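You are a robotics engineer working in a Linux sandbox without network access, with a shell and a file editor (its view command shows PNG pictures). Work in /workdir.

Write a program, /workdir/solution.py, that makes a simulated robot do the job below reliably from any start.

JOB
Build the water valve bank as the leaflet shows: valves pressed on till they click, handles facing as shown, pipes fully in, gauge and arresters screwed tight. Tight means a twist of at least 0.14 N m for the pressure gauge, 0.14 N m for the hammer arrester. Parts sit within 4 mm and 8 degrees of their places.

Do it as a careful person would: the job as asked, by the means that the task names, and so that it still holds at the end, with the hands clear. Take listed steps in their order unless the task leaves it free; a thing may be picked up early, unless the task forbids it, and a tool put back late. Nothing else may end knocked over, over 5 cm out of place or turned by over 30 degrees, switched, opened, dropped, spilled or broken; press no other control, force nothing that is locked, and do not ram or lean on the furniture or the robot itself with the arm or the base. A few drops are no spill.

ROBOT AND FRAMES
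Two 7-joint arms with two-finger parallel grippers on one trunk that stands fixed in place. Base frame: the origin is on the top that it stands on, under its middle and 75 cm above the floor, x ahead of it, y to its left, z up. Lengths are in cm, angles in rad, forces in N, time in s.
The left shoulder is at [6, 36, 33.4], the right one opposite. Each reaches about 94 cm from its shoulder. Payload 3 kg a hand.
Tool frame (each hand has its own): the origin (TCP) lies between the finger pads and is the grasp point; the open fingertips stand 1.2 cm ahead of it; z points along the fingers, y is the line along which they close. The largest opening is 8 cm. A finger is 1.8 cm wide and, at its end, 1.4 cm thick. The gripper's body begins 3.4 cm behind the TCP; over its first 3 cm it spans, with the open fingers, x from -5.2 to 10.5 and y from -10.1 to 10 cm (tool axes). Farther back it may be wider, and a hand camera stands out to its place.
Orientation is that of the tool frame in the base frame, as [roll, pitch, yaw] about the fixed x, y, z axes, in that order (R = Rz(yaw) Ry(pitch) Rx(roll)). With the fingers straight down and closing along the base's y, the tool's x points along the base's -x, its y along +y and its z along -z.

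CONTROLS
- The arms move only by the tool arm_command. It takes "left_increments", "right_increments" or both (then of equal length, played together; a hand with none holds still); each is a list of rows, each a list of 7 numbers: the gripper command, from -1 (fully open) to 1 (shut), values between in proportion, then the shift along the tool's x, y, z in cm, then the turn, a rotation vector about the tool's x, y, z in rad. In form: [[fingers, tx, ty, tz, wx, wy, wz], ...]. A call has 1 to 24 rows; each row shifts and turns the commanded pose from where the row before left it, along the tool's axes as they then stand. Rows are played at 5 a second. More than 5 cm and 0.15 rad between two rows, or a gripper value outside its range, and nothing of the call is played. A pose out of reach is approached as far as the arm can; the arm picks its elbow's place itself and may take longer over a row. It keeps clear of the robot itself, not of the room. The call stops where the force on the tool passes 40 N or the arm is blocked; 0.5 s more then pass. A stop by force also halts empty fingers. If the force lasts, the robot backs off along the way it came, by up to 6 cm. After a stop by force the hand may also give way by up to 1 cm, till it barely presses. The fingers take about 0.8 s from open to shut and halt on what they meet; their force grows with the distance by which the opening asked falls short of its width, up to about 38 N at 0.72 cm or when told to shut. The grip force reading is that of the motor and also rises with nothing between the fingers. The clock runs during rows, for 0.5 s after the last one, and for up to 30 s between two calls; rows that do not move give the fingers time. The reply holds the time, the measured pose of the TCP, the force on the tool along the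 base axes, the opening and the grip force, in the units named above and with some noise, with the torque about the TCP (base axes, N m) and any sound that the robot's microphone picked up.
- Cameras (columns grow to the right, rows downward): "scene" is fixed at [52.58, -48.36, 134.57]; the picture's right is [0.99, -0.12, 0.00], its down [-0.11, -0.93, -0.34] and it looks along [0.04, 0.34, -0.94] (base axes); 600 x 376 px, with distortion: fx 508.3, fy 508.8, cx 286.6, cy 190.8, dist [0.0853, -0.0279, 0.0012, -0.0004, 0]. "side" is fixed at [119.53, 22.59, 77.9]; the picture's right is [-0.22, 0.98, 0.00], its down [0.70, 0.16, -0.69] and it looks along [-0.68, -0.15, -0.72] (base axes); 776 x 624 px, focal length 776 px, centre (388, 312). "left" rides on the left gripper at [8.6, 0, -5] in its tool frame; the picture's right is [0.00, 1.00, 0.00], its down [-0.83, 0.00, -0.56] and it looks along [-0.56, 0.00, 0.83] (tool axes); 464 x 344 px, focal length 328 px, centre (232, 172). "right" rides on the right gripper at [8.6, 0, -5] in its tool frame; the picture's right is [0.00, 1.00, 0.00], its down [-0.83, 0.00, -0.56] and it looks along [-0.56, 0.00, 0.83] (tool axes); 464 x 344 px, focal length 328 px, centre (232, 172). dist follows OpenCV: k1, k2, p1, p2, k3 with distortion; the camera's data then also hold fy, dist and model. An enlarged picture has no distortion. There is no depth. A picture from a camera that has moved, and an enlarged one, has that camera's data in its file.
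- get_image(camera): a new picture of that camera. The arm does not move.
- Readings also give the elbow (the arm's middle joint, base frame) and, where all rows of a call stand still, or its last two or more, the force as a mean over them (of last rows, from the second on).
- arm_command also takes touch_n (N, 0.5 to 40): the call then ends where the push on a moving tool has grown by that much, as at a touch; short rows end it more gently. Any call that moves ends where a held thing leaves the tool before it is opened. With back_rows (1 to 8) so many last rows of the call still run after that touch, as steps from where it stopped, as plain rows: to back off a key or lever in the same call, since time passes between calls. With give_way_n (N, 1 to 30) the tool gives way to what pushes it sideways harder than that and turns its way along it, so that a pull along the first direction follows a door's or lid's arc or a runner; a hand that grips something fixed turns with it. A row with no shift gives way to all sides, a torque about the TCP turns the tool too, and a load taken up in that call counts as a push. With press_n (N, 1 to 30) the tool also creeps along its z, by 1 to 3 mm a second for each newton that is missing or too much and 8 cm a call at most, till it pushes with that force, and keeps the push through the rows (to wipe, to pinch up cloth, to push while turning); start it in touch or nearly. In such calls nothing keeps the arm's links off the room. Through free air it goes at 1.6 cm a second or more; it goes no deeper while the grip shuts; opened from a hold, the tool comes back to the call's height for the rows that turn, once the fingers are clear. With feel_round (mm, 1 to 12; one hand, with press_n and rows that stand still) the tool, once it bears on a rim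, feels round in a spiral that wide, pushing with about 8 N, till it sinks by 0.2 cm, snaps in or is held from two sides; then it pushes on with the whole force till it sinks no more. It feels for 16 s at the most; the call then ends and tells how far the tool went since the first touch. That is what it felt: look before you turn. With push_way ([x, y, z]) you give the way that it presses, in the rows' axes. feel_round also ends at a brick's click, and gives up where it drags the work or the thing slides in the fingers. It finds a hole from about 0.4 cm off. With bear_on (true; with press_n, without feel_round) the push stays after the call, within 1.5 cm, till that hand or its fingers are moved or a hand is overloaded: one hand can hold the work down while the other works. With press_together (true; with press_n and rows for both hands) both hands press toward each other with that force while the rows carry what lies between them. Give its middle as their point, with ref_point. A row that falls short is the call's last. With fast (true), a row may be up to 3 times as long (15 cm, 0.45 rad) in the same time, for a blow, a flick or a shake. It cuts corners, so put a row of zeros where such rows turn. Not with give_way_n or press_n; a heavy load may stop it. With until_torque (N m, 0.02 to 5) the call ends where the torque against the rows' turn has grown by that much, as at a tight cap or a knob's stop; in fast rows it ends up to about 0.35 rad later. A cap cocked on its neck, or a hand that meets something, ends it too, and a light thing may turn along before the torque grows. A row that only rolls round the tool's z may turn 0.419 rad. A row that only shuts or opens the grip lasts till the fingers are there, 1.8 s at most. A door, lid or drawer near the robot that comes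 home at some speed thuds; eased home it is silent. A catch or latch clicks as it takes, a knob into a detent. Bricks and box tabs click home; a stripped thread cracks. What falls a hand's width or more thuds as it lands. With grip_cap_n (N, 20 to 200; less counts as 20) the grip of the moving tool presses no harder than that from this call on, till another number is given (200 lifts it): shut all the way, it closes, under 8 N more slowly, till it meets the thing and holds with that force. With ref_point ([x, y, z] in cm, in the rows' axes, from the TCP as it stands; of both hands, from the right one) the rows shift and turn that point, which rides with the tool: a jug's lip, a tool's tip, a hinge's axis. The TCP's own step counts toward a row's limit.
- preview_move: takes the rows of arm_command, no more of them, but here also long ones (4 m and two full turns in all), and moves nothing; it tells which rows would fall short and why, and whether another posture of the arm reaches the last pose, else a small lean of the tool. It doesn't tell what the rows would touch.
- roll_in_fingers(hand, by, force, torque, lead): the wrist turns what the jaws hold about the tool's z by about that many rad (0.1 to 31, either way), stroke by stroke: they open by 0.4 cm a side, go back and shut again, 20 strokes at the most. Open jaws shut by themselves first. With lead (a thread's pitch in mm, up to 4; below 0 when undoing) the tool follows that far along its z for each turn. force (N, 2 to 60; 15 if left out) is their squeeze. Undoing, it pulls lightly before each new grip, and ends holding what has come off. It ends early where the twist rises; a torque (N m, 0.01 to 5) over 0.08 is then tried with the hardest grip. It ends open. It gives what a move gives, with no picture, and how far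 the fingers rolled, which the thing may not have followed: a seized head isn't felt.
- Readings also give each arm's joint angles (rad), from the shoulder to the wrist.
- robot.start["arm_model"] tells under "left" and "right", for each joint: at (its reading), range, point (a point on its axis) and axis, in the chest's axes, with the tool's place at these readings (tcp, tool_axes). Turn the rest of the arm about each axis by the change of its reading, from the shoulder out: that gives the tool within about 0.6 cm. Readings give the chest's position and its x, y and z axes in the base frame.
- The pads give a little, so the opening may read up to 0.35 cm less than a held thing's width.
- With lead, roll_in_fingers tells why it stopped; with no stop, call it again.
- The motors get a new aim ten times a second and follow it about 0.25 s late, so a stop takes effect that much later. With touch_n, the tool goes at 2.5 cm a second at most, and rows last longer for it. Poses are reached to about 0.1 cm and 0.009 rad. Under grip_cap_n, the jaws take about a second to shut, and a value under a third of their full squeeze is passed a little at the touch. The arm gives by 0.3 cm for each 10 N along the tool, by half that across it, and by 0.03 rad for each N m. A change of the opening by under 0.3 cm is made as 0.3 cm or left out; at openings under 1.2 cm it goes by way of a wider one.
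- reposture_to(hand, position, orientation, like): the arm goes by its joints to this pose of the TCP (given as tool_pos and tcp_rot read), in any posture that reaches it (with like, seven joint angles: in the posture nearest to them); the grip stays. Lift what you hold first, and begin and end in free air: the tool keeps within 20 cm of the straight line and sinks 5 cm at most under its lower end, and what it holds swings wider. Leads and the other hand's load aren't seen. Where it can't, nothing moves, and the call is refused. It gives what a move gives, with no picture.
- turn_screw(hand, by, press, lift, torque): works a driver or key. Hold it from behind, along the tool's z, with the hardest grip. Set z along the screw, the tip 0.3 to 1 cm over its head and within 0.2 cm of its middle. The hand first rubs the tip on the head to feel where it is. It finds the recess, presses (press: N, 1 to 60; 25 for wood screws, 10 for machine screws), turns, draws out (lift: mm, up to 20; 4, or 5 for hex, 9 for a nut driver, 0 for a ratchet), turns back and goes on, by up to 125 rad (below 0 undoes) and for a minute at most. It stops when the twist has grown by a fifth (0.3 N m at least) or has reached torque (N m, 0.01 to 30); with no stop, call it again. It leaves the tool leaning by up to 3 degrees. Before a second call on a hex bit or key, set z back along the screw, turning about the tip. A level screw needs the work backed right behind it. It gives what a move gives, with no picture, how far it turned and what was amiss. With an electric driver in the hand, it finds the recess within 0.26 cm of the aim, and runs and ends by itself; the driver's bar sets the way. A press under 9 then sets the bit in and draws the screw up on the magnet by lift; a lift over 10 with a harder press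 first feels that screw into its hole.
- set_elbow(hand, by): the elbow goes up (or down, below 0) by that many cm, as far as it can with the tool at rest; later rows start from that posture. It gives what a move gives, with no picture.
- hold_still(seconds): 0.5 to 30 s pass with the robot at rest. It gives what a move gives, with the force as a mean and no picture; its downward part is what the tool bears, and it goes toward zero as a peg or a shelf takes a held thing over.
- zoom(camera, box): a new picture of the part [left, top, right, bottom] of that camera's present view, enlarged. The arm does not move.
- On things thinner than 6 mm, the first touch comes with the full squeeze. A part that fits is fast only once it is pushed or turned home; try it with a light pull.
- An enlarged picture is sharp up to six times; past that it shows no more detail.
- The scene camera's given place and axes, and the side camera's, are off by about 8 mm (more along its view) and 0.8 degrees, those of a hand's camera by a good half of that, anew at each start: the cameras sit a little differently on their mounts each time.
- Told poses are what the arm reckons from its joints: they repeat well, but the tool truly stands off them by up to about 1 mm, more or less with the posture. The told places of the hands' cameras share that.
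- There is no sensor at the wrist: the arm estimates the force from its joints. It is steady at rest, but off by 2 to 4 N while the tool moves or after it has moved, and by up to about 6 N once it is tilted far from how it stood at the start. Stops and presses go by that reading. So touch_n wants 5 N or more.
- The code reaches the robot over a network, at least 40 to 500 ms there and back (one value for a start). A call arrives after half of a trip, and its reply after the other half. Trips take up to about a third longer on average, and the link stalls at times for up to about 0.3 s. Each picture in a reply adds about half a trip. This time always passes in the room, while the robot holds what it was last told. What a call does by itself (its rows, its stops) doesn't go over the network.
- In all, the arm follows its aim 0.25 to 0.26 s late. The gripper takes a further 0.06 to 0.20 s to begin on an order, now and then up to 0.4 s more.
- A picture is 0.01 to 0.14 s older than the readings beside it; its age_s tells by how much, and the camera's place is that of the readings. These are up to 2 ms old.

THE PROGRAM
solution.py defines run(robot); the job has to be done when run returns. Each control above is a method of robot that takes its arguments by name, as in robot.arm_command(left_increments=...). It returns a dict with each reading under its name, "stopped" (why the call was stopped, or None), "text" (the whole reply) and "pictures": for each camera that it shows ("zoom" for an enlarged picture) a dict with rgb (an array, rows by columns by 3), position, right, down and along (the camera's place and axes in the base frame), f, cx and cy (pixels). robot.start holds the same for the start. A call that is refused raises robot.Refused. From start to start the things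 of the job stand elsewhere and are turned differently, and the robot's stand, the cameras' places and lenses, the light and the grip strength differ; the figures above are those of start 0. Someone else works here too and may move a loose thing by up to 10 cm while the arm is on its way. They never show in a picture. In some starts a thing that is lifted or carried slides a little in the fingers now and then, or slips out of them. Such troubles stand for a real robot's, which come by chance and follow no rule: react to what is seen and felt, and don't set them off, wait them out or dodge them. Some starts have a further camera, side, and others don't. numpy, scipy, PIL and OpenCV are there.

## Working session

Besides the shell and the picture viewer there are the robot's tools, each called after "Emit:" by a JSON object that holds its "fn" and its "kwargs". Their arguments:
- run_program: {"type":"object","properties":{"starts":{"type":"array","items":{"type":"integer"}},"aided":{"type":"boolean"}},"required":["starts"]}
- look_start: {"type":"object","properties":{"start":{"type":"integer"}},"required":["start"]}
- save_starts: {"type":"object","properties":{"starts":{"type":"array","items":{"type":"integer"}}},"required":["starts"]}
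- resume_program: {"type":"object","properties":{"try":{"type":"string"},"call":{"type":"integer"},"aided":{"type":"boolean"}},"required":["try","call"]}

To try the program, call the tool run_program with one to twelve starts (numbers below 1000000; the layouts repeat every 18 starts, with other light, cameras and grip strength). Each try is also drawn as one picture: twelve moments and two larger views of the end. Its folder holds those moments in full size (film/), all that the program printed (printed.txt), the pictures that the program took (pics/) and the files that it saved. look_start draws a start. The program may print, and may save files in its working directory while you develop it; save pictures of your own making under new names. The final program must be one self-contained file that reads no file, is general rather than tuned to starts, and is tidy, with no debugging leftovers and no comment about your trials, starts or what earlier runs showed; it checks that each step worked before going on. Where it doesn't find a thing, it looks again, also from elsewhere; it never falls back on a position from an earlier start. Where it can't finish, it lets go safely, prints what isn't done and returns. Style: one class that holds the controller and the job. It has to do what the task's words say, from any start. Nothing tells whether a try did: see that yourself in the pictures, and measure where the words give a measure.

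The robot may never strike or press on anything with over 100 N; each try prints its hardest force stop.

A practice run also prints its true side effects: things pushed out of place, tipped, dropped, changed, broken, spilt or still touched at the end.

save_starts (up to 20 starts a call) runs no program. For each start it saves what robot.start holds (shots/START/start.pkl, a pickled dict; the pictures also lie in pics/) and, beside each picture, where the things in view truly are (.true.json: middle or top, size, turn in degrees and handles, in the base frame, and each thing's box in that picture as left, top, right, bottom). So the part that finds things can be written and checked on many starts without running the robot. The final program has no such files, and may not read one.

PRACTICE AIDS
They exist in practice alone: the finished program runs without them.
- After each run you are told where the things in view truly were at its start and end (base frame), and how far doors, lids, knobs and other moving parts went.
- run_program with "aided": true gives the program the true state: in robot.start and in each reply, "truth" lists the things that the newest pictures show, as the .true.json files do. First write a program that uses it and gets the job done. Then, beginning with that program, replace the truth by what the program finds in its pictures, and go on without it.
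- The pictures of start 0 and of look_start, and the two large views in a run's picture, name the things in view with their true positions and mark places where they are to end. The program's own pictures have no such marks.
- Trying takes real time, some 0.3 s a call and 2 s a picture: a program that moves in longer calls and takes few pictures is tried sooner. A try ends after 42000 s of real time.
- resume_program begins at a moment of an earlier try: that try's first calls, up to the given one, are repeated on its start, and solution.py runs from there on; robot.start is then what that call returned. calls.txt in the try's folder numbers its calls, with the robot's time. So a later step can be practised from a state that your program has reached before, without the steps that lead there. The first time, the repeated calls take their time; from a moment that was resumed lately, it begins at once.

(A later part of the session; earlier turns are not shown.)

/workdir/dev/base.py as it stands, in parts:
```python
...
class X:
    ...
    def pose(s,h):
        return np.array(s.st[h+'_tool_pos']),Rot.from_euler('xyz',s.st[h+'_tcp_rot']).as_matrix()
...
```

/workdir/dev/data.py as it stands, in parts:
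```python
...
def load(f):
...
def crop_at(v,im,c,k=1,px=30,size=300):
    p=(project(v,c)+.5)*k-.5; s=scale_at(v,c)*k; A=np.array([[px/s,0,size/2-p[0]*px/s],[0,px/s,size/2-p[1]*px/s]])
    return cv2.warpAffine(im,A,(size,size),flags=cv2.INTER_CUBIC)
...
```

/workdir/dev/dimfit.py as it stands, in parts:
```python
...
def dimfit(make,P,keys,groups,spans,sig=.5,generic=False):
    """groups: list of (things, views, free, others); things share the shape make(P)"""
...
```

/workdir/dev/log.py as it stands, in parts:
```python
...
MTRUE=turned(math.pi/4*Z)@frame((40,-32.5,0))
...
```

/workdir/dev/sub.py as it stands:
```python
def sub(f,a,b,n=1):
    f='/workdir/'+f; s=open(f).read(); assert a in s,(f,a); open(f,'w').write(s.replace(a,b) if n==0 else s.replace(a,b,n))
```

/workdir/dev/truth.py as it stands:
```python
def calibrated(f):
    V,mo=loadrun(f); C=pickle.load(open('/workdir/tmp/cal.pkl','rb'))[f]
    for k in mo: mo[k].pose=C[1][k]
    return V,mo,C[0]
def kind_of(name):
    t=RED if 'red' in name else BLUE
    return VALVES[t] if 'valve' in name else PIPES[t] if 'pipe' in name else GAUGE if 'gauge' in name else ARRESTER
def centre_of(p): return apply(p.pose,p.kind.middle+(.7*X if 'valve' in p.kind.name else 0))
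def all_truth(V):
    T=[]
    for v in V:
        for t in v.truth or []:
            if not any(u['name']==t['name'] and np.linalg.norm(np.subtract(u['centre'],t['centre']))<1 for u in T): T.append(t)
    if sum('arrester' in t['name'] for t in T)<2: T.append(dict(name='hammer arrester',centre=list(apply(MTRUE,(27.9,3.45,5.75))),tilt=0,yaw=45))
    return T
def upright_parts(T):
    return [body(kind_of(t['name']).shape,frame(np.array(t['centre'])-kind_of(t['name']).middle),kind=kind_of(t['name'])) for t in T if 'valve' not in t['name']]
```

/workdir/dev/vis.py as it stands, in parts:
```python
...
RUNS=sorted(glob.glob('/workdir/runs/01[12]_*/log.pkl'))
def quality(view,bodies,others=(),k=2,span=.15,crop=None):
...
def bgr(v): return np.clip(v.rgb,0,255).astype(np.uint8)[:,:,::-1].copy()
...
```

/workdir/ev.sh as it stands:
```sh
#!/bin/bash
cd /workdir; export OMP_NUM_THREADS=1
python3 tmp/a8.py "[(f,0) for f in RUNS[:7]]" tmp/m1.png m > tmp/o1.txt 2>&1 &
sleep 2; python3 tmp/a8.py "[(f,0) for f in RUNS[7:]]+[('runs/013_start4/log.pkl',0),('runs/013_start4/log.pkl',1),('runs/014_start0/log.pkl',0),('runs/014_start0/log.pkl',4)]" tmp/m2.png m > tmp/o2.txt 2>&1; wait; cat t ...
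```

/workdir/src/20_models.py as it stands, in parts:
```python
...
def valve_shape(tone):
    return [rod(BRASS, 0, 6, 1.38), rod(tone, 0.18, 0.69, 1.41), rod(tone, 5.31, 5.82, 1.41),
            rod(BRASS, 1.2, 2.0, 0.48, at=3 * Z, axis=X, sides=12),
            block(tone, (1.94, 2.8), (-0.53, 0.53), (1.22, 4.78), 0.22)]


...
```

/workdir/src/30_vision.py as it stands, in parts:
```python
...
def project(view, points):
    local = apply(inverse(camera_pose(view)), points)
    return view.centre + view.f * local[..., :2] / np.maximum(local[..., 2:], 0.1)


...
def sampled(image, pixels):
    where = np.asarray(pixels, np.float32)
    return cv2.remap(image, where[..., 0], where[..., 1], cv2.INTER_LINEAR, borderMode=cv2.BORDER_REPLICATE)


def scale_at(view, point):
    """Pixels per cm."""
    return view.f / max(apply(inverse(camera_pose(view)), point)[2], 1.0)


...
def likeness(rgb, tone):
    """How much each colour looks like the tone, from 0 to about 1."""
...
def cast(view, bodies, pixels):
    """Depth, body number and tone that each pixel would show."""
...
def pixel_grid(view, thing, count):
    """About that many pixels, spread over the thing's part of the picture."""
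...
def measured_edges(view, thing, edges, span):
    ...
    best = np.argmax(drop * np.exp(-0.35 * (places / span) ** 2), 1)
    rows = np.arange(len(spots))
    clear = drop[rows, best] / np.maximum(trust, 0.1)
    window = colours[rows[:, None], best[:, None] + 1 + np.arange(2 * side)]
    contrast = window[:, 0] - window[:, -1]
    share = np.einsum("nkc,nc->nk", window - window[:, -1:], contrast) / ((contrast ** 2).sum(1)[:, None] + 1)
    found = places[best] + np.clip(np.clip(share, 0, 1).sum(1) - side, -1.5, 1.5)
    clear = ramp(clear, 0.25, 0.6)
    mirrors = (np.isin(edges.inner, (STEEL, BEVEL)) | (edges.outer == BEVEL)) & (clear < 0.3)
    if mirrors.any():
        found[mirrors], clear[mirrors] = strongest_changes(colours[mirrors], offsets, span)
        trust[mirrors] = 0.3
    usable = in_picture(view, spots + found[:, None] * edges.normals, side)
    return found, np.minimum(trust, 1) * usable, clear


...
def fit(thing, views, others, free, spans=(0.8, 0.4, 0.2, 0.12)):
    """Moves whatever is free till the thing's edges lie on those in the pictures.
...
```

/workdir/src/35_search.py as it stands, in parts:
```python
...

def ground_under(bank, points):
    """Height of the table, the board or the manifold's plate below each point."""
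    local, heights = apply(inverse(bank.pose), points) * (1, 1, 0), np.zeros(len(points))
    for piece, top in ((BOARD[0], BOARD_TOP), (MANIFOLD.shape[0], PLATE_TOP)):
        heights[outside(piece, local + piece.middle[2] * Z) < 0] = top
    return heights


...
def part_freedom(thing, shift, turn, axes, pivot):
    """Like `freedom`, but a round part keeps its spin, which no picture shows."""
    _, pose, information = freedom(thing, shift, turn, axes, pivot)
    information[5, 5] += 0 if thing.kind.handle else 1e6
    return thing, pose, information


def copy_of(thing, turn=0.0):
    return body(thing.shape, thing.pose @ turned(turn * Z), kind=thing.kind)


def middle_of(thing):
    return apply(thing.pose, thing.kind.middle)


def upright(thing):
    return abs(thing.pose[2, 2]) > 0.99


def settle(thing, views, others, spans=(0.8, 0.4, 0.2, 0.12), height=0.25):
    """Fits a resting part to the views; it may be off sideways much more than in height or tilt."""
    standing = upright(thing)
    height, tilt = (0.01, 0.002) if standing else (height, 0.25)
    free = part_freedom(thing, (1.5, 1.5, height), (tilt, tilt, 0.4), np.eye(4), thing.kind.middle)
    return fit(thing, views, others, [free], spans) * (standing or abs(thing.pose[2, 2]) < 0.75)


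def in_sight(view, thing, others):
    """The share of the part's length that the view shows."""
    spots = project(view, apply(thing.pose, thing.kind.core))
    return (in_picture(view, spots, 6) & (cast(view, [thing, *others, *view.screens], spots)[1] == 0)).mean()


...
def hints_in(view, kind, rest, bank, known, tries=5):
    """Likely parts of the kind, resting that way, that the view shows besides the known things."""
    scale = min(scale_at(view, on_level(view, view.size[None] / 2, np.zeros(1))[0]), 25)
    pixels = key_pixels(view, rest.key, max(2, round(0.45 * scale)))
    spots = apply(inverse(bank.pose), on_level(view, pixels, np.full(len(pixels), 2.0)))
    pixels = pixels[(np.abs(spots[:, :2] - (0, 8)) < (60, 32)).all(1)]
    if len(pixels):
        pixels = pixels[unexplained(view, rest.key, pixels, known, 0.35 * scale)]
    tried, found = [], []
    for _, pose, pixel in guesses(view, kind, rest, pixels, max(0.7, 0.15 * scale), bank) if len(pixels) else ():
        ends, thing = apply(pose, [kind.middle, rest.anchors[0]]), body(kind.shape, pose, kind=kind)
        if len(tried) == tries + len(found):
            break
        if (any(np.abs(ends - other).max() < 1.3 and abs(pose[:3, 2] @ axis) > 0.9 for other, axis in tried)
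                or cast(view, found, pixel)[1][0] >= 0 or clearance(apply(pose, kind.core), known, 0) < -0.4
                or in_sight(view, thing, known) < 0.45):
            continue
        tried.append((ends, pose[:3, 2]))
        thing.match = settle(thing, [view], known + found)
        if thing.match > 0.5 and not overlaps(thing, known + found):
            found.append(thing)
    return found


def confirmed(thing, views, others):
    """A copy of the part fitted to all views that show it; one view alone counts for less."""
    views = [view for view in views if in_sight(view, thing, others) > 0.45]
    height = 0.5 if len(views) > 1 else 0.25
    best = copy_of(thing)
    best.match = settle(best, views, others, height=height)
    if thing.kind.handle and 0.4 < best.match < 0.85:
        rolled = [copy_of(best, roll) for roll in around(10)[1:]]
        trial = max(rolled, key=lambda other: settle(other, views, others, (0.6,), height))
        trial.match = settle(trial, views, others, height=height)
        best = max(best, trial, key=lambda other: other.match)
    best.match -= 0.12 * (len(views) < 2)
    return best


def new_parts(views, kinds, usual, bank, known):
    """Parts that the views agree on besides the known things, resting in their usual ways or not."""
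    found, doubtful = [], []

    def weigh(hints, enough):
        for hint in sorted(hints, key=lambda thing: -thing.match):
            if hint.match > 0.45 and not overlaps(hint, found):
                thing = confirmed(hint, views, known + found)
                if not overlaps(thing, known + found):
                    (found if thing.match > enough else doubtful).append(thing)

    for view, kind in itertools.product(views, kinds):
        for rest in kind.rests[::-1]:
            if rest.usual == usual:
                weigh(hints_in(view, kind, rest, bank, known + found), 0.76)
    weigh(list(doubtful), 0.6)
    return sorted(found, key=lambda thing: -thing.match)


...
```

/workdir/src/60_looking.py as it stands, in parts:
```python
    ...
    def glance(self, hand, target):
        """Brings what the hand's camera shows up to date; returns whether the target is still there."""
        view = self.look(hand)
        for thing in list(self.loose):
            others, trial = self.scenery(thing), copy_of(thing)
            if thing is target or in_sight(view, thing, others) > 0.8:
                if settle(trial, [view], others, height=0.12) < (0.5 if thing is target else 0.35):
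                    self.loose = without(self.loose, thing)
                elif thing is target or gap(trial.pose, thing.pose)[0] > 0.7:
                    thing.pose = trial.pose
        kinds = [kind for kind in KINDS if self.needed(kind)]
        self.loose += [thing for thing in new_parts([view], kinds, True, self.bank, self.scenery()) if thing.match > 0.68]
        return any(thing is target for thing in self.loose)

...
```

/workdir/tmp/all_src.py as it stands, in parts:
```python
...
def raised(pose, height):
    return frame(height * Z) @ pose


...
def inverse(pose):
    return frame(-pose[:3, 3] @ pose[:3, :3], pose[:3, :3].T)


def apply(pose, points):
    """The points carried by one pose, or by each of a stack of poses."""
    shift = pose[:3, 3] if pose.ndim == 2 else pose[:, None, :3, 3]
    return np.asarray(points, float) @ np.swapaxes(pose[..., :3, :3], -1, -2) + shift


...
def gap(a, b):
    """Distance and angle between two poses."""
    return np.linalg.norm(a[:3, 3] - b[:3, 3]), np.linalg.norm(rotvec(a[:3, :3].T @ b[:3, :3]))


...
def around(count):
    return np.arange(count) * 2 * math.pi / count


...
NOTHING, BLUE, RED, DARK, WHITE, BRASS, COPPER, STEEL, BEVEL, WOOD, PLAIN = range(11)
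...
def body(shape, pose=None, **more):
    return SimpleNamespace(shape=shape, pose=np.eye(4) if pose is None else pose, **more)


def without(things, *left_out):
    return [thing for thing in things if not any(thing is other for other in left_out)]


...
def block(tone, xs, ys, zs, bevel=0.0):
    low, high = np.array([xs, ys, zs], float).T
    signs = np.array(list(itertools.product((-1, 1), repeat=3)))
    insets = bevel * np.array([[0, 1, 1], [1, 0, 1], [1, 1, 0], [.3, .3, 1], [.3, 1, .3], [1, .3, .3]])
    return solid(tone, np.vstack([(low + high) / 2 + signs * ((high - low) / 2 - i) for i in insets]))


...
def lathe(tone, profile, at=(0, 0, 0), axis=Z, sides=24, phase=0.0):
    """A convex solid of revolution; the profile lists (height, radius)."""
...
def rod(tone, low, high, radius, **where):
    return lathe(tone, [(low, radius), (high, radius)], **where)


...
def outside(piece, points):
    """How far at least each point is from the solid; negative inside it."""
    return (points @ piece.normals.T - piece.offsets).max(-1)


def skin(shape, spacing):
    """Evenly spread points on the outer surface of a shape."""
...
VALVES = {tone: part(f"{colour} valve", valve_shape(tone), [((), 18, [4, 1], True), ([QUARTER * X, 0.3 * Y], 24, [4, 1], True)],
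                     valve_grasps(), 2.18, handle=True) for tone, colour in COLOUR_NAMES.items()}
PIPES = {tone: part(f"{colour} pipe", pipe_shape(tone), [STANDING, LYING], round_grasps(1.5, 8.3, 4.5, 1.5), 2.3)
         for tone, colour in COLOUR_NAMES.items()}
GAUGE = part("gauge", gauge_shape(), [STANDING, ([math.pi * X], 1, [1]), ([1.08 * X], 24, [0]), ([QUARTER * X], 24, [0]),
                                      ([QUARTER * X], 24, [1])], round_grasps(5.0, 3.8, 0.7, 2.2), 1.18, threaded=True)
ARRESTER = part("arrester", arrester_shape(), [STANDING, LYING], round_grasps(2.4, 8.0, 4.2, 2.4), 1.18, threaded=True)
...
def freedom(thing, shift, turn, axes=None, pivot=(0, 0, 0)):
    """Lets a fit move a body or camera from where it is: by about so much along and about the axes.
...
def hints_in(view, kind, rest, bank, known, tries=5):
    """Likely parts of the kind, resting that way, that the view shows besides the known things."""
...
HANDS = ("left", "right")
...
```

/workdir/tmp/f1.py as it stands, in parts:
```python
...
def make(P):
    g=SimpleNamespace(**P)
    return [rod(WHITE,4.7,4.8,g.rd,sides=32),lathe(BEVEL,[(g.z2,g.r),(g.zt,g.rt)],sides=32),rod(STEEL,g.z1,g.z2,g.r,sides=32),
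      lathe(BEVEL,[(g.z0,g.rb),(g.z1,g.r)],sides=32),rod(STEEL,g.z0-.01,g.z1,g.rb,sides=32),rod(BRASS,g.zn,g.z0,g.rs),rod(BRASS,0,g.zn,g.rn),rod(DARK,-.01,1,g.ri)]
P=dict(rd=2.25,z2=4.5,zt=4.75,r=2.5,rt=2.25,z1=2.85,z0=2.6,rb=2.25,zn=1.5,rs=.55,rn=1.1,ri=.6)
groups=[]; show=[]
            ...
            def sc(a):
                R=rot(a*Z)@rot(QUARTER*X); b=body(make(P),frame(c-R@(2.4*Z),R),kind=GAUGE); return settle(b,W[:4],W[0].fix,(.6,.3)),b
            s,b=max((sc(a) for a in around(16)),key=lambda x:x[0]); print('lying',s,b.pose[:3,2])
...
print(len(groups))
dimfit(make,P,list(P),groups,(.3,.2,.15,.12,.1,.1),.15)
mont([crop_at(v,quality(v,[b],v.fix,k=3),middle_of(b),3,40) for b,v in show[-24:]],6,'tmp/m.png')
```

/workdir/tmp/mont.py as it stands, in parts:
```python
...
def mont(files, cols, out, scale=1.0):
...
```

View /workdir/tmp/m1.png

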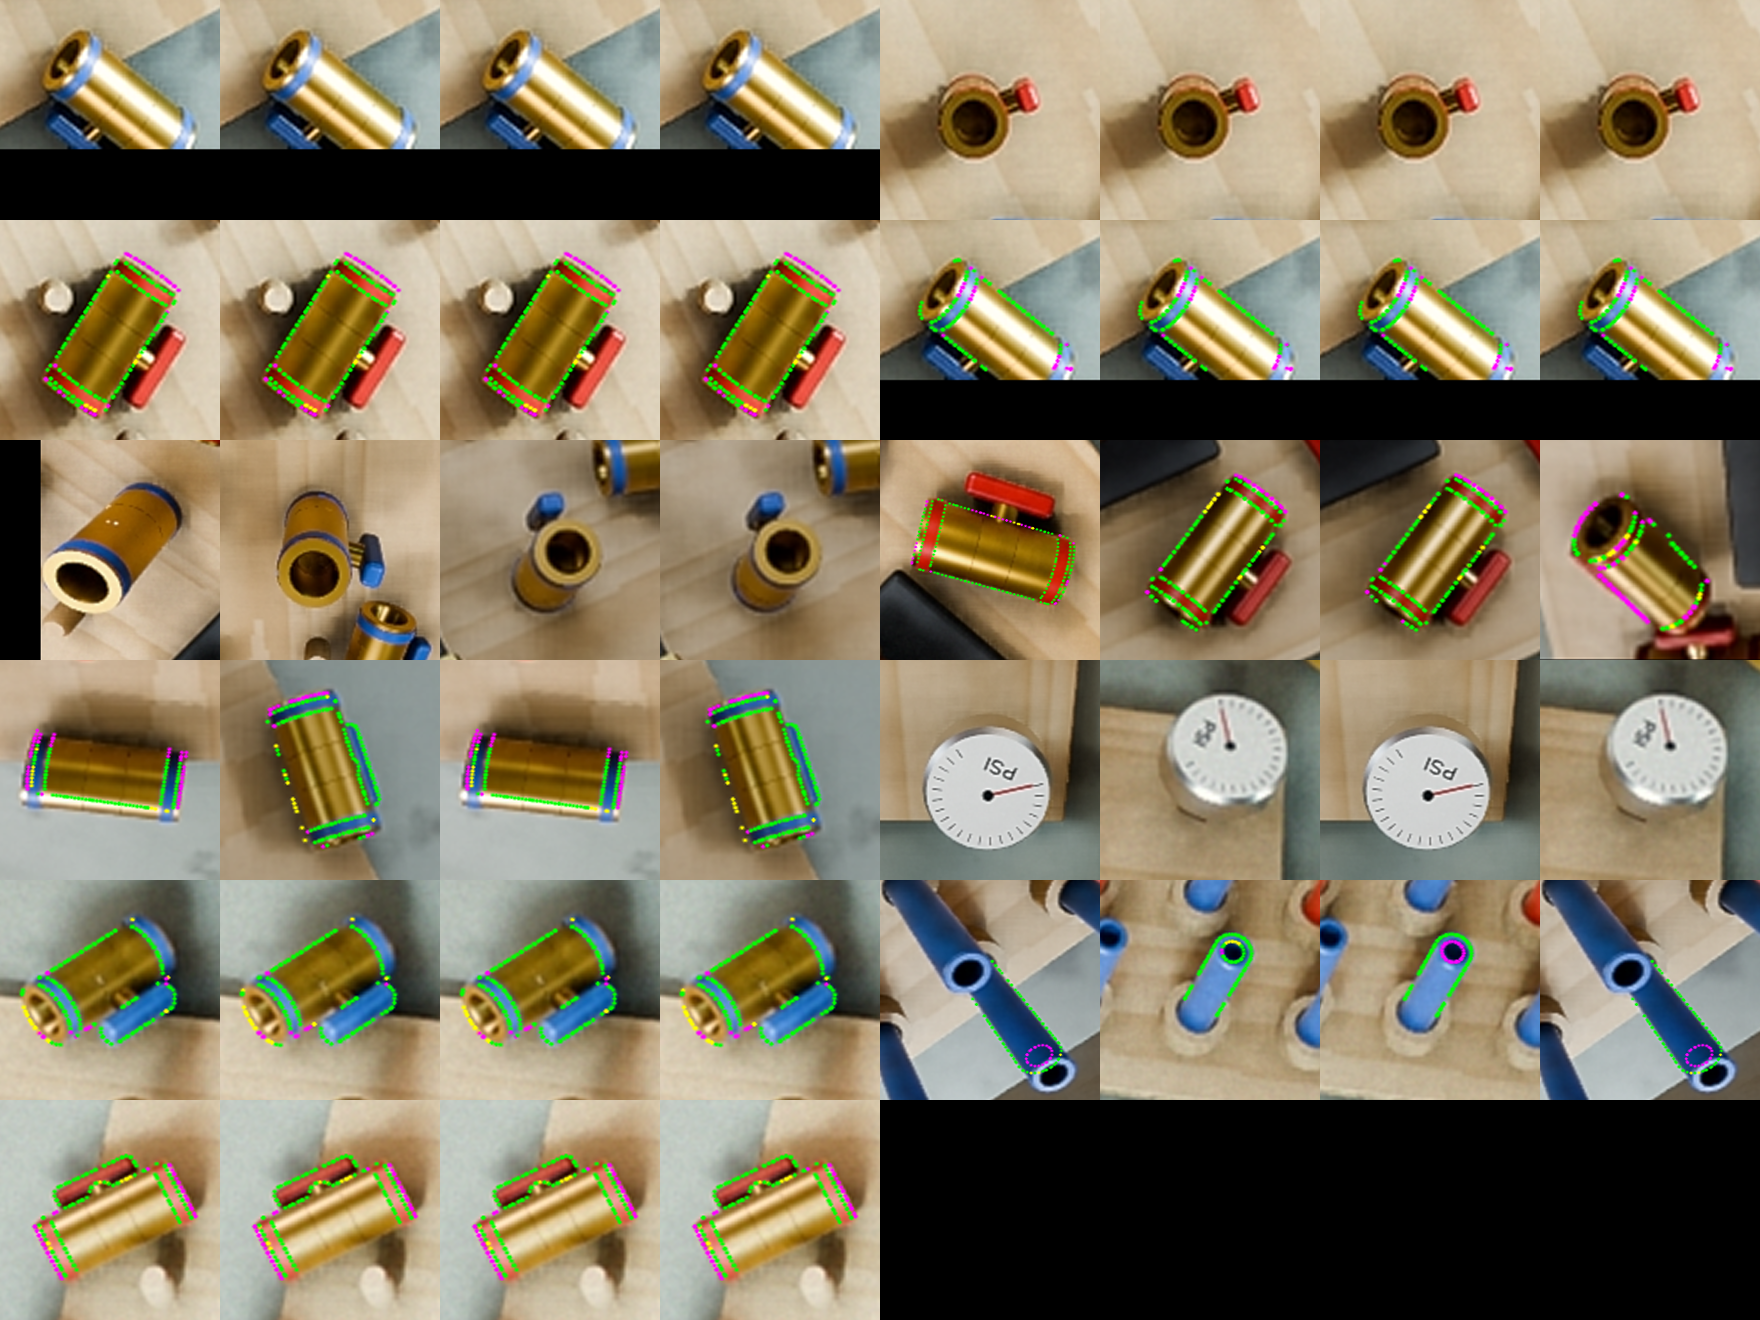

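```bash
cd /workdir && export OMP_NUM_THREADS=1 && python3 - <<'E'
exec(open('dev/sub.py').read())
f='src/30_vision.py'
sub(f,"mirrors = (np.isin(edges.inner, (STEEL, BEVEL)) | (edges.outer == BEVEL)) & (clear < 0.3)","mirrors = (np.isin(edges.inner, (STEEL, BEVEL, BRASS, COPPER)) | (edges.outer == BEVEL)) & (clear < 0.3)")
f='src/20_models.py'
sub(f,"rod(BRASS, 1.2, 2.0, 0.48, at=3 * Z, axis=X, sides=12),\n            block(tone, (1.94, 2.8), (-0.53, 0.53), (1.22, 4.78), 0.22)]","rod(BRASS, 1.2, 2.0, 0.48, at=3 * Z, axis=X, sides=12),\n            block(tone, (1.94, 2.8), (-0.53, 0.53), (1.22, 4.78), 0.22), rod(STEEL, -0.01, 6.01, 0.86, sides=16)]")
f='src/35_search.py'
s=open(f).read()
a=s.index('def settle('); b=s.index('def in_sight(')
s=s[:a]+'''def headroom(thing, bank):
    """How far the part is above the ground; negative if it would be sunk into it."""
    points = apply(thing.pose, thing.kind.skin.points[::2])
    return (points[:, 2] - ground_under(bank, points, 0.4)).min()


def settle(thing, views, bank, others, spans=(0.8, 0.4, 0.2, 0.12), height=0.25):
    """Fits a resting part to the views. A standing one is put right on the ground."""
    middle = thing.kind.middle
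    if not upright(thing):
        free = part_freedom(thing, (1.5, 1.5, height), (0.25, 0.25, 0.4), np.eye(4), middle)
        return fit(thing, views, others, [free], spans) * (abs(thing.pose[2, 2]) < 0.75 and headroom(thing, bank) > -0.6)
    for stage in (spans[:1], spans[1:]) if spans[1:] else (spans,):
        level = ground_under(bank, middle_of(thing)[None])[0]
        thing.pose = raised(thing.pose, level + middle[2] - middle_of(thing)[2])
        match = fit(thing, views, others, [part_freedom(thing, (1.5, 1.5, 0.01), (0.002, 0.002, 0.4), np.eye(4), middle)], stage)
        if match < 0.25:
            break
    return match


def agreement(thing, views, others):
    """The area on which the views bear out the part's key tone, less that on which they don't."""
    total, key = 0.0, thing.kind.rests[0].key
    for view in views:
        if (grid := pixel_grid(view, thing, 700)) is not None:
            _, owner, tone = cast(view, [thing, *others, *view.screens], grid)
            shown = likeness(sampled(view.rgb, grid), key).ravel()[(owner == 0) & (tone == key)]
            total += (2 * shown - 1).sum() * ((grid[1, 1, 0] - grid[0, 0, 0]) / scale_at(view, middle_of(thing))) ** 2
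    return total


'''+s[b:]
a=s.index('def confirmed('); b=s.index('def new_parts(')
s=s[:a]+'''def confirmed(thing, views, bank, others):
    """A copy of the part fitted to all views that show it; one view alone counts for less."""
    views = [view for view in views if in_sight(view, thing, others) > 0.45]
    height = 0.5 if len(views) > 1 else 0.25
    best = copy_of(thing)
    best.match = settle(best, views, bank, others, height=height)
    if thing.kind.handle and best.match > 0.4:
        rolled = max((copy_of(best, roll) for roll in around(20)), key=lambda other: agreement(other, views, others))
        if gap(rolled.pose, best.pose)[1] > 0.1:
            rolled.match = settle(rolled, views, bank, others, height=height)
            best = max(best, rolled, key=lambda other: other.match * agreement(other, views, others))
    best.match -= 0.12 * (len(views) < 2)
    return best


'''+s[b:]
s=s.replace("confirmed(hint, views, known + found)","confirmed(hint, views, bank, known + found)").replace("settle(thing, [view], known + found)","settle(thing, [view], bank, known + found)")
s=s.replace('''def ground_under(bank, points):
    """Height of the table, the board or the manifold's plate below each point."""''','''def ground_under(bank, points, inset=0.0):
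    """Height of the table, the board or the manifold's plate below each point."""''').replace("heights[outside(piece, local + piece.middle[2] * Z) < 0] = top","heights[outside(piece, local + piece.middle[2] * Z) < -inset] = top")
open(f,'w').write(s)
sub('src/60_looking.py',"settle(trial, [view], others, height=0.12)","settle(trial, [view], self.bank, others, height=0.12)")
E
cat > tmp/b1.py <<'E'
exec(open('/workdir/dev/data.py').read())
ims=[]
for f in ['runs/013_start4/log.pkl','runs/014_start0/log.pkl']:
    V=load(f)
    for v in [v for v in V if 'survey' in v.tag and v.cam in HANDS][:4]:
        im=cv2.resize(bgr(v),None,fx=1,fy=1); P=project(v,apply(v.fix[1].pose,[(x,y,.9) for x in np.linspace(-40,40,81) for y in(-11.5,17.4)]+[(x,y,.9) for x in(-40,40) for y in np.linspace(-11.5,17.4,30)]))
        for p in P: cv2.circle(im,(int(p[0]),int(p[1])),1,(0,0,255),-1)
        ims.append(im)
mont(ims,4,'tmp/m.png')
E
python3 tmp/b1.py; ./ev.sh
```

```text
011_start100 6 23.0 missed ['blue valve', 'blue valve', 'red valve'] ['ok gauge m0.68 d0.1 az1.0']
012_start112 6 18.3 missed ['blue valve'] ['ok blue valve m0.97 d0.4 az0.0', 'ok red valve m0.87 d0.3 az0.0', 'ok gauge m0.60 d0.2 az1.0']
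012_start114 7 19.7 missed [] ['ok blue valve m0.95 d0.5 az0.0', 'ok blue valve m0.95 d0.5 az0.0', 'ok blue valve m0.66 d0.0 az1.0']
012_start116 7 45.6 missed ['red valve', 'pressure gauge'] ['ok red pipe m0.65 d0.2 az1.0']
012_start117 7 19.3 missed [] ['ok gauge m0.66 d0.2 az1.0']
012_start119 7 21.4 missed [] ['ok red valve m0.94 d0.4 az0.0', 'ok blue valve m0.87 d0.4 az0.0', 'ok blue pipe m0.74 d0.2 az1.0', 'ok arrester m0.72 d0.2 az1.0', 'ok gauge m0.71 d0.2 az1.0', 'ok arrester m0.66 d0.2 az1.0']
012_start120 7 49.5 missed ['pressure gauge'] ['ok blue pipe m0.86 d0.3 az1.0', 'ok red valve m0.85 d0.4 az0.0', 'ok blue pipe m0.81 d0.3 az1.0', 'ok red pipe m0.79 d0.4 az1.0', 'ok blue valve m0.78 d0.3 az0.0', 'ok blue pipe m0.75 d0.3 az1.0', 'ok red pipe m0.72 d0.3 az1.0', 'ok blue pipe m0.71 d0.3 az1.0']
('arrester', np.True_) 14 match [0.66 0.75 0.9  0.94 0.96] d [0.18 0.24 0.26]
('gauge', np.True_) 5 match [0.6  0.63 0.68 0.78 0.83] d [0.17 0.23 0.25]
('pipe', np.True_) 49 match [0.65 0.76 0.86 0.95 0.99] d [0.2  0.3  0.43]
('valve', np.True_) 44 match [0.66 0.78 0.88 0.96 0.98] d [0.2  0.37 0.55]
012_start122 7 39.5 missed ['pressure gauge'] ['ok blue valve m0.87 d0.4 az0.0', 'ok red pipe m0.70 d0.2 az1.0', 'ok red pipe m0.64 d0.3 az1.0']
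012_start125 7 20.3 missed ['blue valve'] ['ok red pipe m0.83 d0.3 az1.0', 'ok blue valve m0.80 d0.4 az-0.0', 'ok gauge m0.67 d0.2 az1.0']
s/013_start4 10 27.7 missed [] ['ok blue pipe m0.91 d0.3 az1.0', 'ok gauge m0.75 d0.3 az1.0']
s/013_start4 10 61.1 missed [] ['ok gauge m0.80 d0.2 az0.0']
s/014_start0 10 24.4 missed [] ['ok gauge m0.68 d0.2 az1.0']
s/014_start0 10 66.6 missed [] ['ok gauge m0.78 d0.3 az-1.0']
('arrester', np.True_) 12 match [0.79 0.82 0.85 0.91 0.94] d [0.17 0.25 0.26]
('gauge', np.True_) 5 match [0.67 0.67 0.75 0.79 0.8 ] d [0.2  0.3  0.32]
('pipe', np.True_) 42 match [0.64 0.76 0.83 0.9  0.98] d [0.19 0.28 0.32]
('valve', np.True_) 41 match [0.77 0.8  0.88 0.94 0.95] d [0.18 0.28 0.44]
```

View /workdir/tmp/m.png

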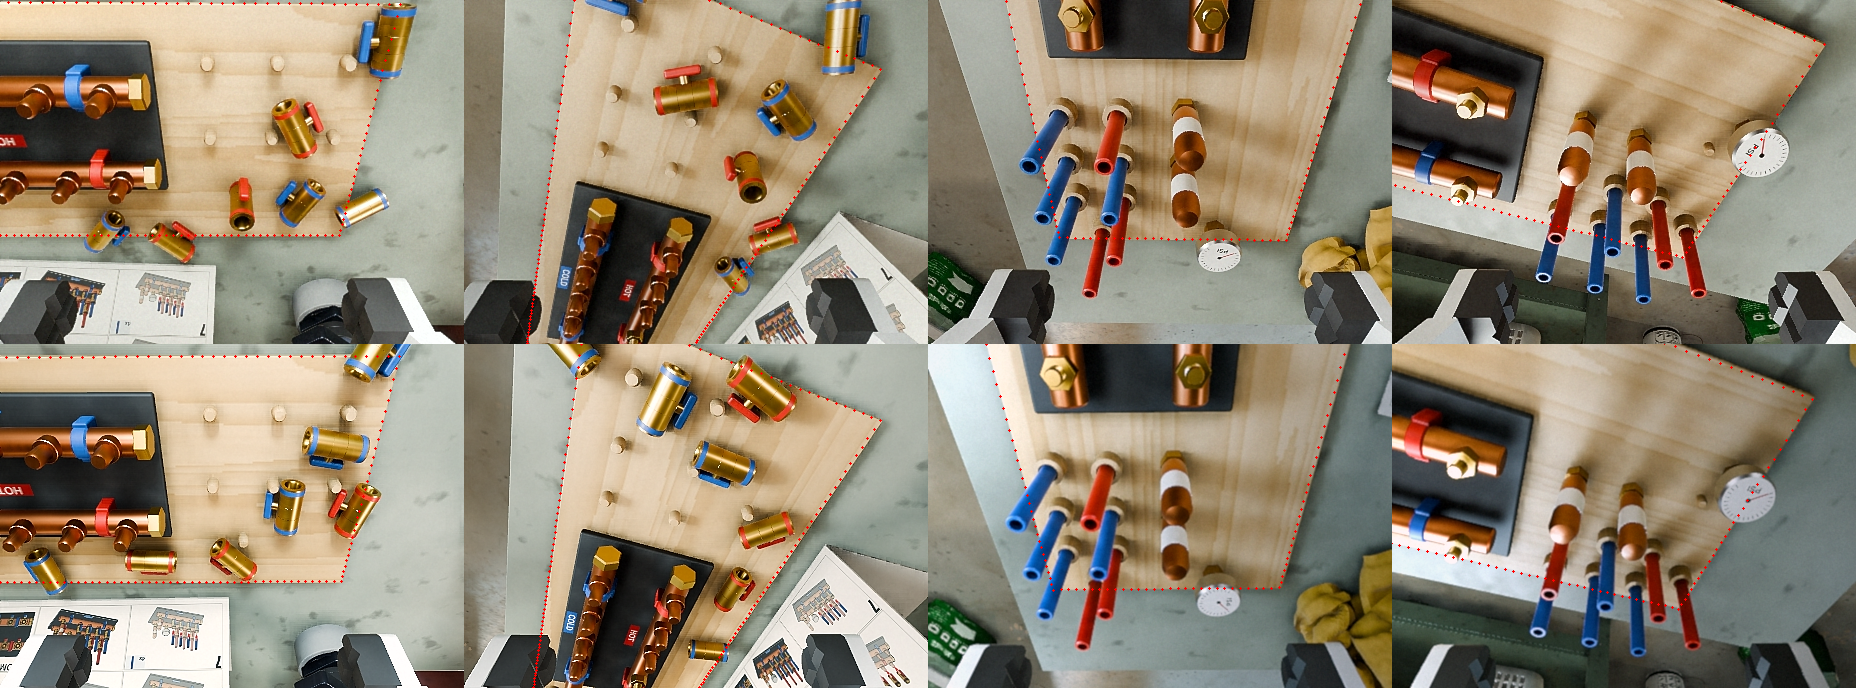

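```bash
cd /workdir && export OMP_NUM_THREADS=1 && cat > tmp/b2.py <<'E'
exec(open('/workdir/dev/data.py').read())
ims=[]
for f in [RUNS[k] for k in(0,1,3,6,7)]:
    V=load(f); U=[v for v in V if (v.cam=='scene' and v.tag=='tile') or v.tag.startswith('far')]; U=U[3::2]+U[:3]; T=all_truth(V); P=upright_parts(T); g=[p for p in P if p.kind is GAUGE][0]; fix=U[0].fix; O=fix+without(P,g)
    W=[v for v in U if in_sight(v,g,O)>.2]; c=middle_of(g); m=settle(g,W,fix[0],O)
    print(f[-16:-8],round(m,2),(middle_of(g)-c).round(2),apply(inverse(MTRUE),c).round(1),[(v.cam,round(in_sight(v,g,O),2),round(fit(copy_of(g),[v],O,[freedom(body([]),1,1)],(.12,)),2),[round(h.match,2) for h in hints_in(v,GAUGE,GAUGE.rests[0],fix[0],O)]) for v in W])
    ims+=[crop_at(v,quality(v,[g],O,k=3,span=.12),c,3,40) for v in (W*3)[:3]]
mont(ims,6,'tmp/m.png')
E
python3 tmp/b2.py
```

```text
start100 0.72 [ 0.06 -0.11 -0.  ] [36.2 14.   3.3] [('left', np.float64(1.0), np.float64(0.61), [np.float64(0.7)]), ('left', np.float64(0.33), np.float64(0.94), []), ('scene', np.float64(1.0), np.float64(0.71), [np.float64(0.79)])]
start112 0.61 [ 0.19 -0.08  0.  ] [37.7  8.   3.3] [('left', np.float64(1.0), np.float64(0.6), [np.float64(0.64)]), ('left', np.float64(1.0), np.float64(0.55), [np.float64(0.67)]), ('scene', np.float64(1.0), np.float64(0.68), [np.float64(0.77)])]
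start116 0.55 [ 0.14 -0.08  0.  ] [36.5 13.8  3.3] [('left', np.float64(1.0), np.float64(0.56), [np.float64(0.61)]), ('scene', np.float64(1.0), np.float64(0.55), [np.float64(0.64)])]
start120 0.58 [ 0.26 -0.21  0.  ] [42.3  2.5  2.4] [('left', np.float64(1.0), np.float64(0.58), [np.float64(0.62)]), ('left', np.float64(1.0), np.float64(0.55), [np.float64(0.7)]), ('scene', np.float64(1.0), np.float64(0.6), [np.float64(0.59)])]
start122 0.57 [0.   0.13 0.  ] [33.5 11.4  3.3] [('left', np.float64(1.0), np.float64(0.56), [np.float64(0.6)]), ('left', np.float64(1.0), np.float64(0.65), [np.float64(0.66)]), ('scene', np.float64(1.0), np.float64(0.51), [np.float64(0.73)])]
```

View /workdir/tmp/m.png

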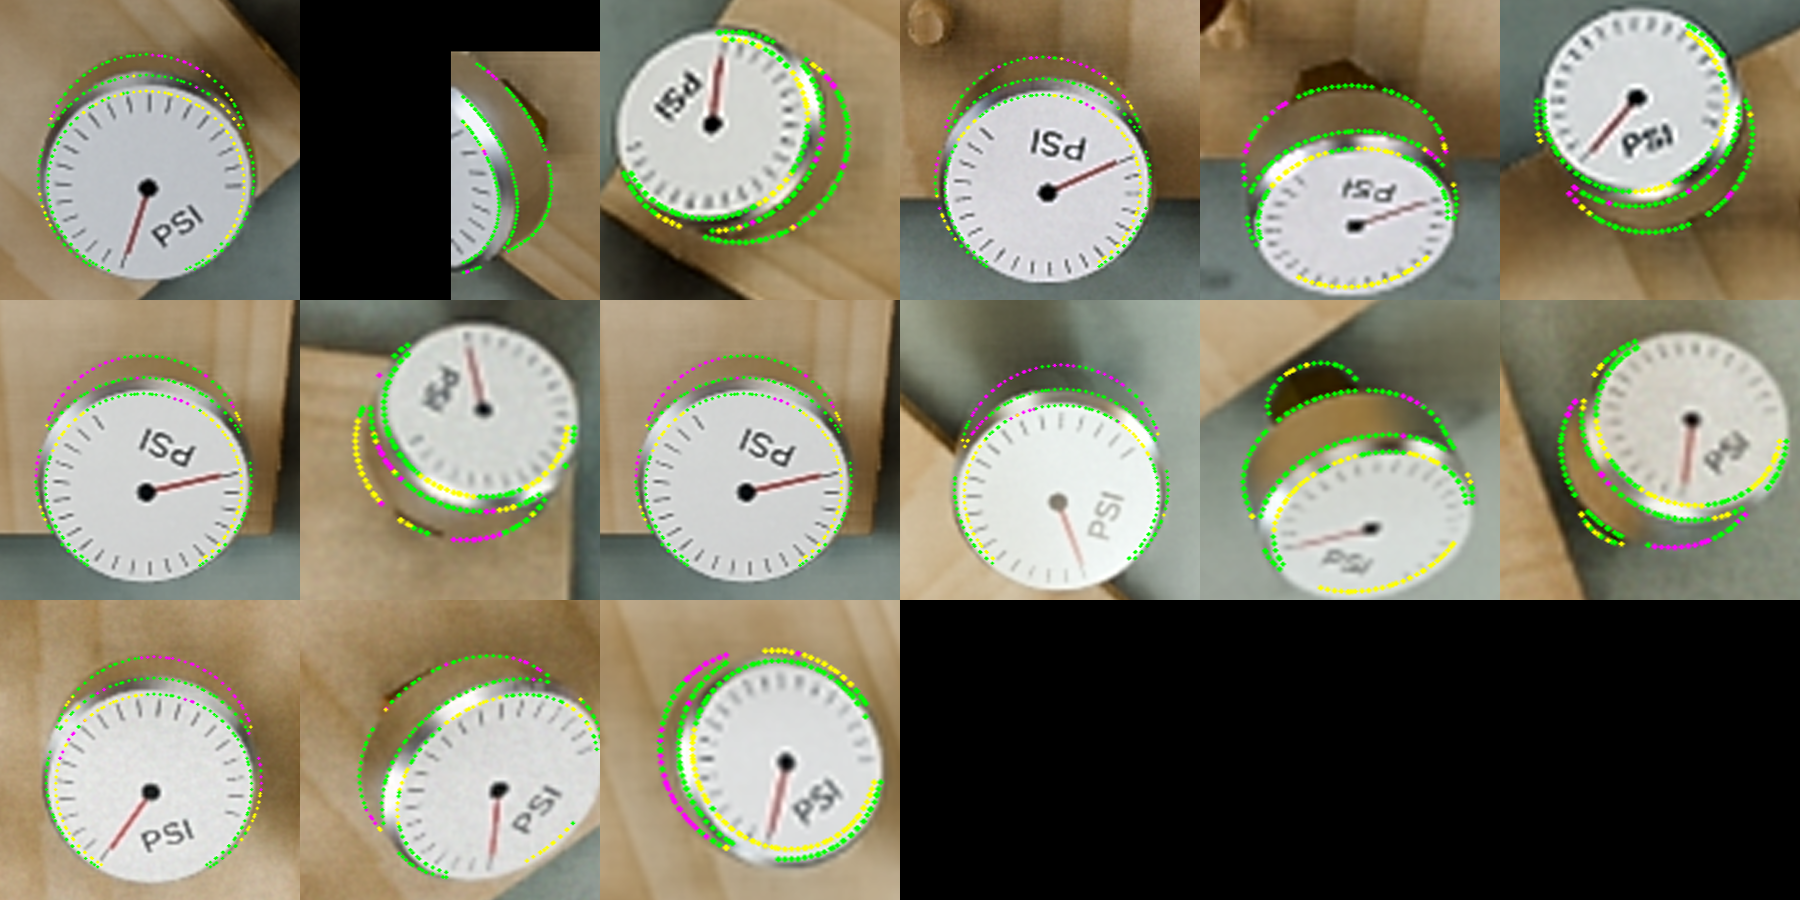

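```bash
cd /workdir && export OMP_NUM_THREADS=1 && python3 - <<'E'
s=open('tmp/f1.py').read()
s=s.replace("rod(WHITE,4.7,4.8,g.rd,sides=32),lathe(BEVEL,[(g.z2,g.r),(g.zt,g.rt)],sides=32)","rod(WHITE,4.7,g.zt,g.rd,sides=32),lathe(BEVEL,[(g.z2,g.r),(g.zt-.01,g.rd)],sides=32)")
s=s.replace("P=dict(rd=2.25,z2=4.5,zt=4.75,r=2.5,rt=2.25,z1=2.85,z0=2.6,rb=2.25,zn=1.5,rs=.55,rn=1.1,ri=.6)","P=dict(rd=2.33,z2=4.48,zt=4.83,r=2.5,z1=2.83,z0=2.53,rb=2.23,zn=1.55,rs=.66,rn=1.19,ri=.6)").replace("settle(b,W[:4],W[0].fix,","settle(b,W[:4],W[0].fix[0],W[0].fix,").replace("(.3,.2,.15,.12,.1,.1)","(.2,.15,.12,.1,.1)")
open('tmp/f1.py','w').write(s)
E
cat > tmp/f2.py <<'E'
exec(open('/workdir/dev/data.py').read()); exec(open('/workdir/dev/dimfit.py').read().split('\n',1)[1])
def pipe(P,tone=None):
    g=SimpleNamespace(**P); return lambda t:[lathe(t,[(0,g.r2),(10-g.z1,g.r),(g.z1,g.r),(g.z2,g.r2)]),rod(DARK,-.01,g.z2+.01,g.ri,sides=16)]
def arr(P):
    g=SimpleNamespace(**P); return [rod(WHITE,g.w0,g.w1,g.rw),rod(BRASS,0,g.zn,g.rn),lathe(COPPER,[(g.zn,g.r0),(g.z1,g.r),(g.z2,g.r),(g.z3,g.r3),(g.z4,.4)])]
def valve(P):
    g=SimpleNamespace(**P); return lambda t:[rod(BRASS,3-g.L,3+g.L,g.r),rod(t,3-g.a,3-g.b,g.rr),rod(t,3+g.b,3+g.a,g.rr),rod(BRASS,1.2,g.x0+.05,g.rs,at=3*Z,axis=X,sides=12),block(t,(g.x0,g.x1),(-g.y,g.y),(3-g.h,3+g.h),.22),rod(STEEL,2.99-g.L,3.01+g.L,g.ri,sides=16)]
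which=sys.argv[1]; groups=[]; show=[]
for f in RUNS[::2]+['runs/013_start4/log.pkl','runs/014_start0/log.pkl']:
    V=load(f); T=all_truth(V[:22]); PP=upright_parts(T); fix=V[-1].fix
    if which=='valve':
        U=[v for v in V if v.cam=='right' and (v.tag.startswith('far') or 'survey' in v.tag or v.tag.startswith('near'))][:4]
        things=[p for p in new_parts(U,[VALVES[BLUE]],True,fix[0],fix) if p.match>.8]; kind=VALVES[BLUE]; others=fix
        free=[part_freedom(b,.3,.05,np.eye(4),3*Z) for b in things]
    else:
        kind=PIPES[BLUE] if which=='pipe' else ARRESTER; things=[p for p in PP if p.kind is kind]; others=fix+without(PP,*things)
        for p in things: p.pose[2,3]=.9
        U=[v for v in V if v.cam=='left' and not v.held and sum(in_sight(v,p,[])>.9 for p in things)>=2]; U.sort(key=lambda v:-scale_at(v,middle_of(things[0]))); U=U[:4]
        free=[part_freedom(b,(.15,.15,.01),.003,np.eye(4),5*Z) for b in things]
    if things and U: groups.append((things,U,free+[freedom(v.station,.08,.001) for v in U],others)); show+=[(things,v,others) for v in U[:1]]
if which=='pipe': P=dict(r=.75,r2=.68,z1=9.8,z2=10.,ri=.44); make=lambda P:pipe(P)(BLUE)
if which=='arr': P=dict(w0=4.49,w1=7.02,rw=1.23,zn=1.32,rn=1.14,r0=.8,z1=2.46,r=1.19,z2=8.8,z3=9.5,r3=.8,z4=9.7); make=arr
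if which=='valve': P=dict(L=3.,r=1.37,a=2.82,b=2.31,rr=1.42,rs=.48,x0=1.94,x1=2.8,y=.53,h=1.78,ri=.86); make=lambda P:valve(P)(BLUE)
dimfit(make,P,list(P),groups,(.25,.15,.12,.1),.15)
mont([crop_at(v,quality(v,t,o,k=3),middle_of(t[0]),3,36,400) for t,v,o in show],4,f'tmp/m_{which}.png')
E
(python3 tmp/f1.py; python3 tmp/f2.py pipe) > tmp/o1.txt 2>&1 & sleep 2; (python3 tmp/f2.py arr; python3 tmp/f2.py valve) > tmp/o2.txt 2>&1; wait; cat tmp/o1.txt tmp/o2.txt; python3 -c "
import cv2,numpy as np
cv2.imwrite('tmp/m.png',np.vstack([cv2.imread(f'tmp/m_{w}.png')[:400] for w in('pipe','arr','valve')]))"
```

```text
lying 0.7737245572297113 [ 0.93   0.367 -0.002]
13
0.2 med res 0.56 rd=2.34 z2=4.47 zt=4.88 r=2.48 z1=2.84 z0=2.51 rb=2.26 zn=1.29 rs=0.69 rn=1.20 ri=0.56
0.15 med res 0.3 rd=2.34 z2=4.49 zt=4.89 r=2.50 z1=2.85 z0=2.52 rb=2.24 zn=1.25 rs=0.69 rn=1.21 ri=0.60
0.12 med res 0.27 rd=2.34 z2=4.49 zt=4.89 r=2.50 z1=2.85 z0=2.53 rb=2.24 zn=1.26 rs=0.69 rn=1.20 ri=0.60
0.1 med res 0.27 rd=2.34 z2=4.49 zt=4.89 r=2.50 z1=2.86 z0=2.53 rb=2.24 zn=1.25 rs=0.69 rn=1.21 ri=0.61
0.1 med res 0.27 rd=2.34 z2=4.50 zt=4.89 r=2.50 z1=2.86 z0=2.54 rb=2.24 zn=1.26 rs=0.69 rn=1.20 ri=0.61
0.25 med res 0.4 r=0.71 r2=0.70 z1=9.95 z2=9.95 ri=0.43
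0.15 med res 0.37 r=0.71 r2=0.70 z1=9.92 z2=9.90 ri=0.45
0.12 med res 0.35 r=0.76 r2=0.58 z1=9.83 z2=9.99 ri=0.44
0.1 med res 0.34 r=0.72 r2=0.52 z1=9.92 z2=9.94 ri=0.46
0.25 med res 0.41 w0=4.57 w1=7.09 rw=1.25 zn=1.09 rn=1.17 r0=0.88 z1=2.24 r=1.18 z2=8.88 z3=9.56 r3=0.91 z4=9.71
0.15 med res 0.36 w0=4.58 w1=7.09 rw=1.25 zn=1.15 rn=1.17 r0=0.92 z1=2.25 r=1.17 z2=8.88 z3=9.60 r3=0.91 z4=9.69
0.12 med res 0.36 w0=4.59 w1=7.11 rw=1.24 zn=1.13 rn=1.17 r0=0.92 z1=2.28 r=1.17 z2=8.88 z3=9.61 r3=0.91 z4=9.69
0.1 med res 0.36 w0=4.61 w1=7.12 rw=1.24 zn=1.15 rn=1.17 r0=0.92 z1=2.29 r=1.17 z2=8.88 z3=9.62 r3=0.91 z4=9.69
0.25 med res 0.37 L=3.01 r=1.34 a=2.82 b=2.30 rr=1.40 rs=0.44 x0=1.95 x1=2.76 y=0.49 h=1.77 ri=0.89
0.15 med res 0.37 L=3.01 r=1.33 a=2.82 b=2.30 rr=1.39 rs=0.42 x0=1.96 x1=2.76 y=0.48 h=1.77 ri=0.90
0.12 med res 0.37 L=3.01 r=1.33 a=2.82 b=2.30 rr=1.39 rs=0.42 x0=1.96 x1=2.76 y=0.48 h=1.77 ri=0.90
0.1 med res 0.37 L=3.01 r=1.33 a=2.82 b=2.30 rr=1.39 rs=0.42 x0=1.96 x1=2.76 y=0.48 h=1.77 ri=0.90
```

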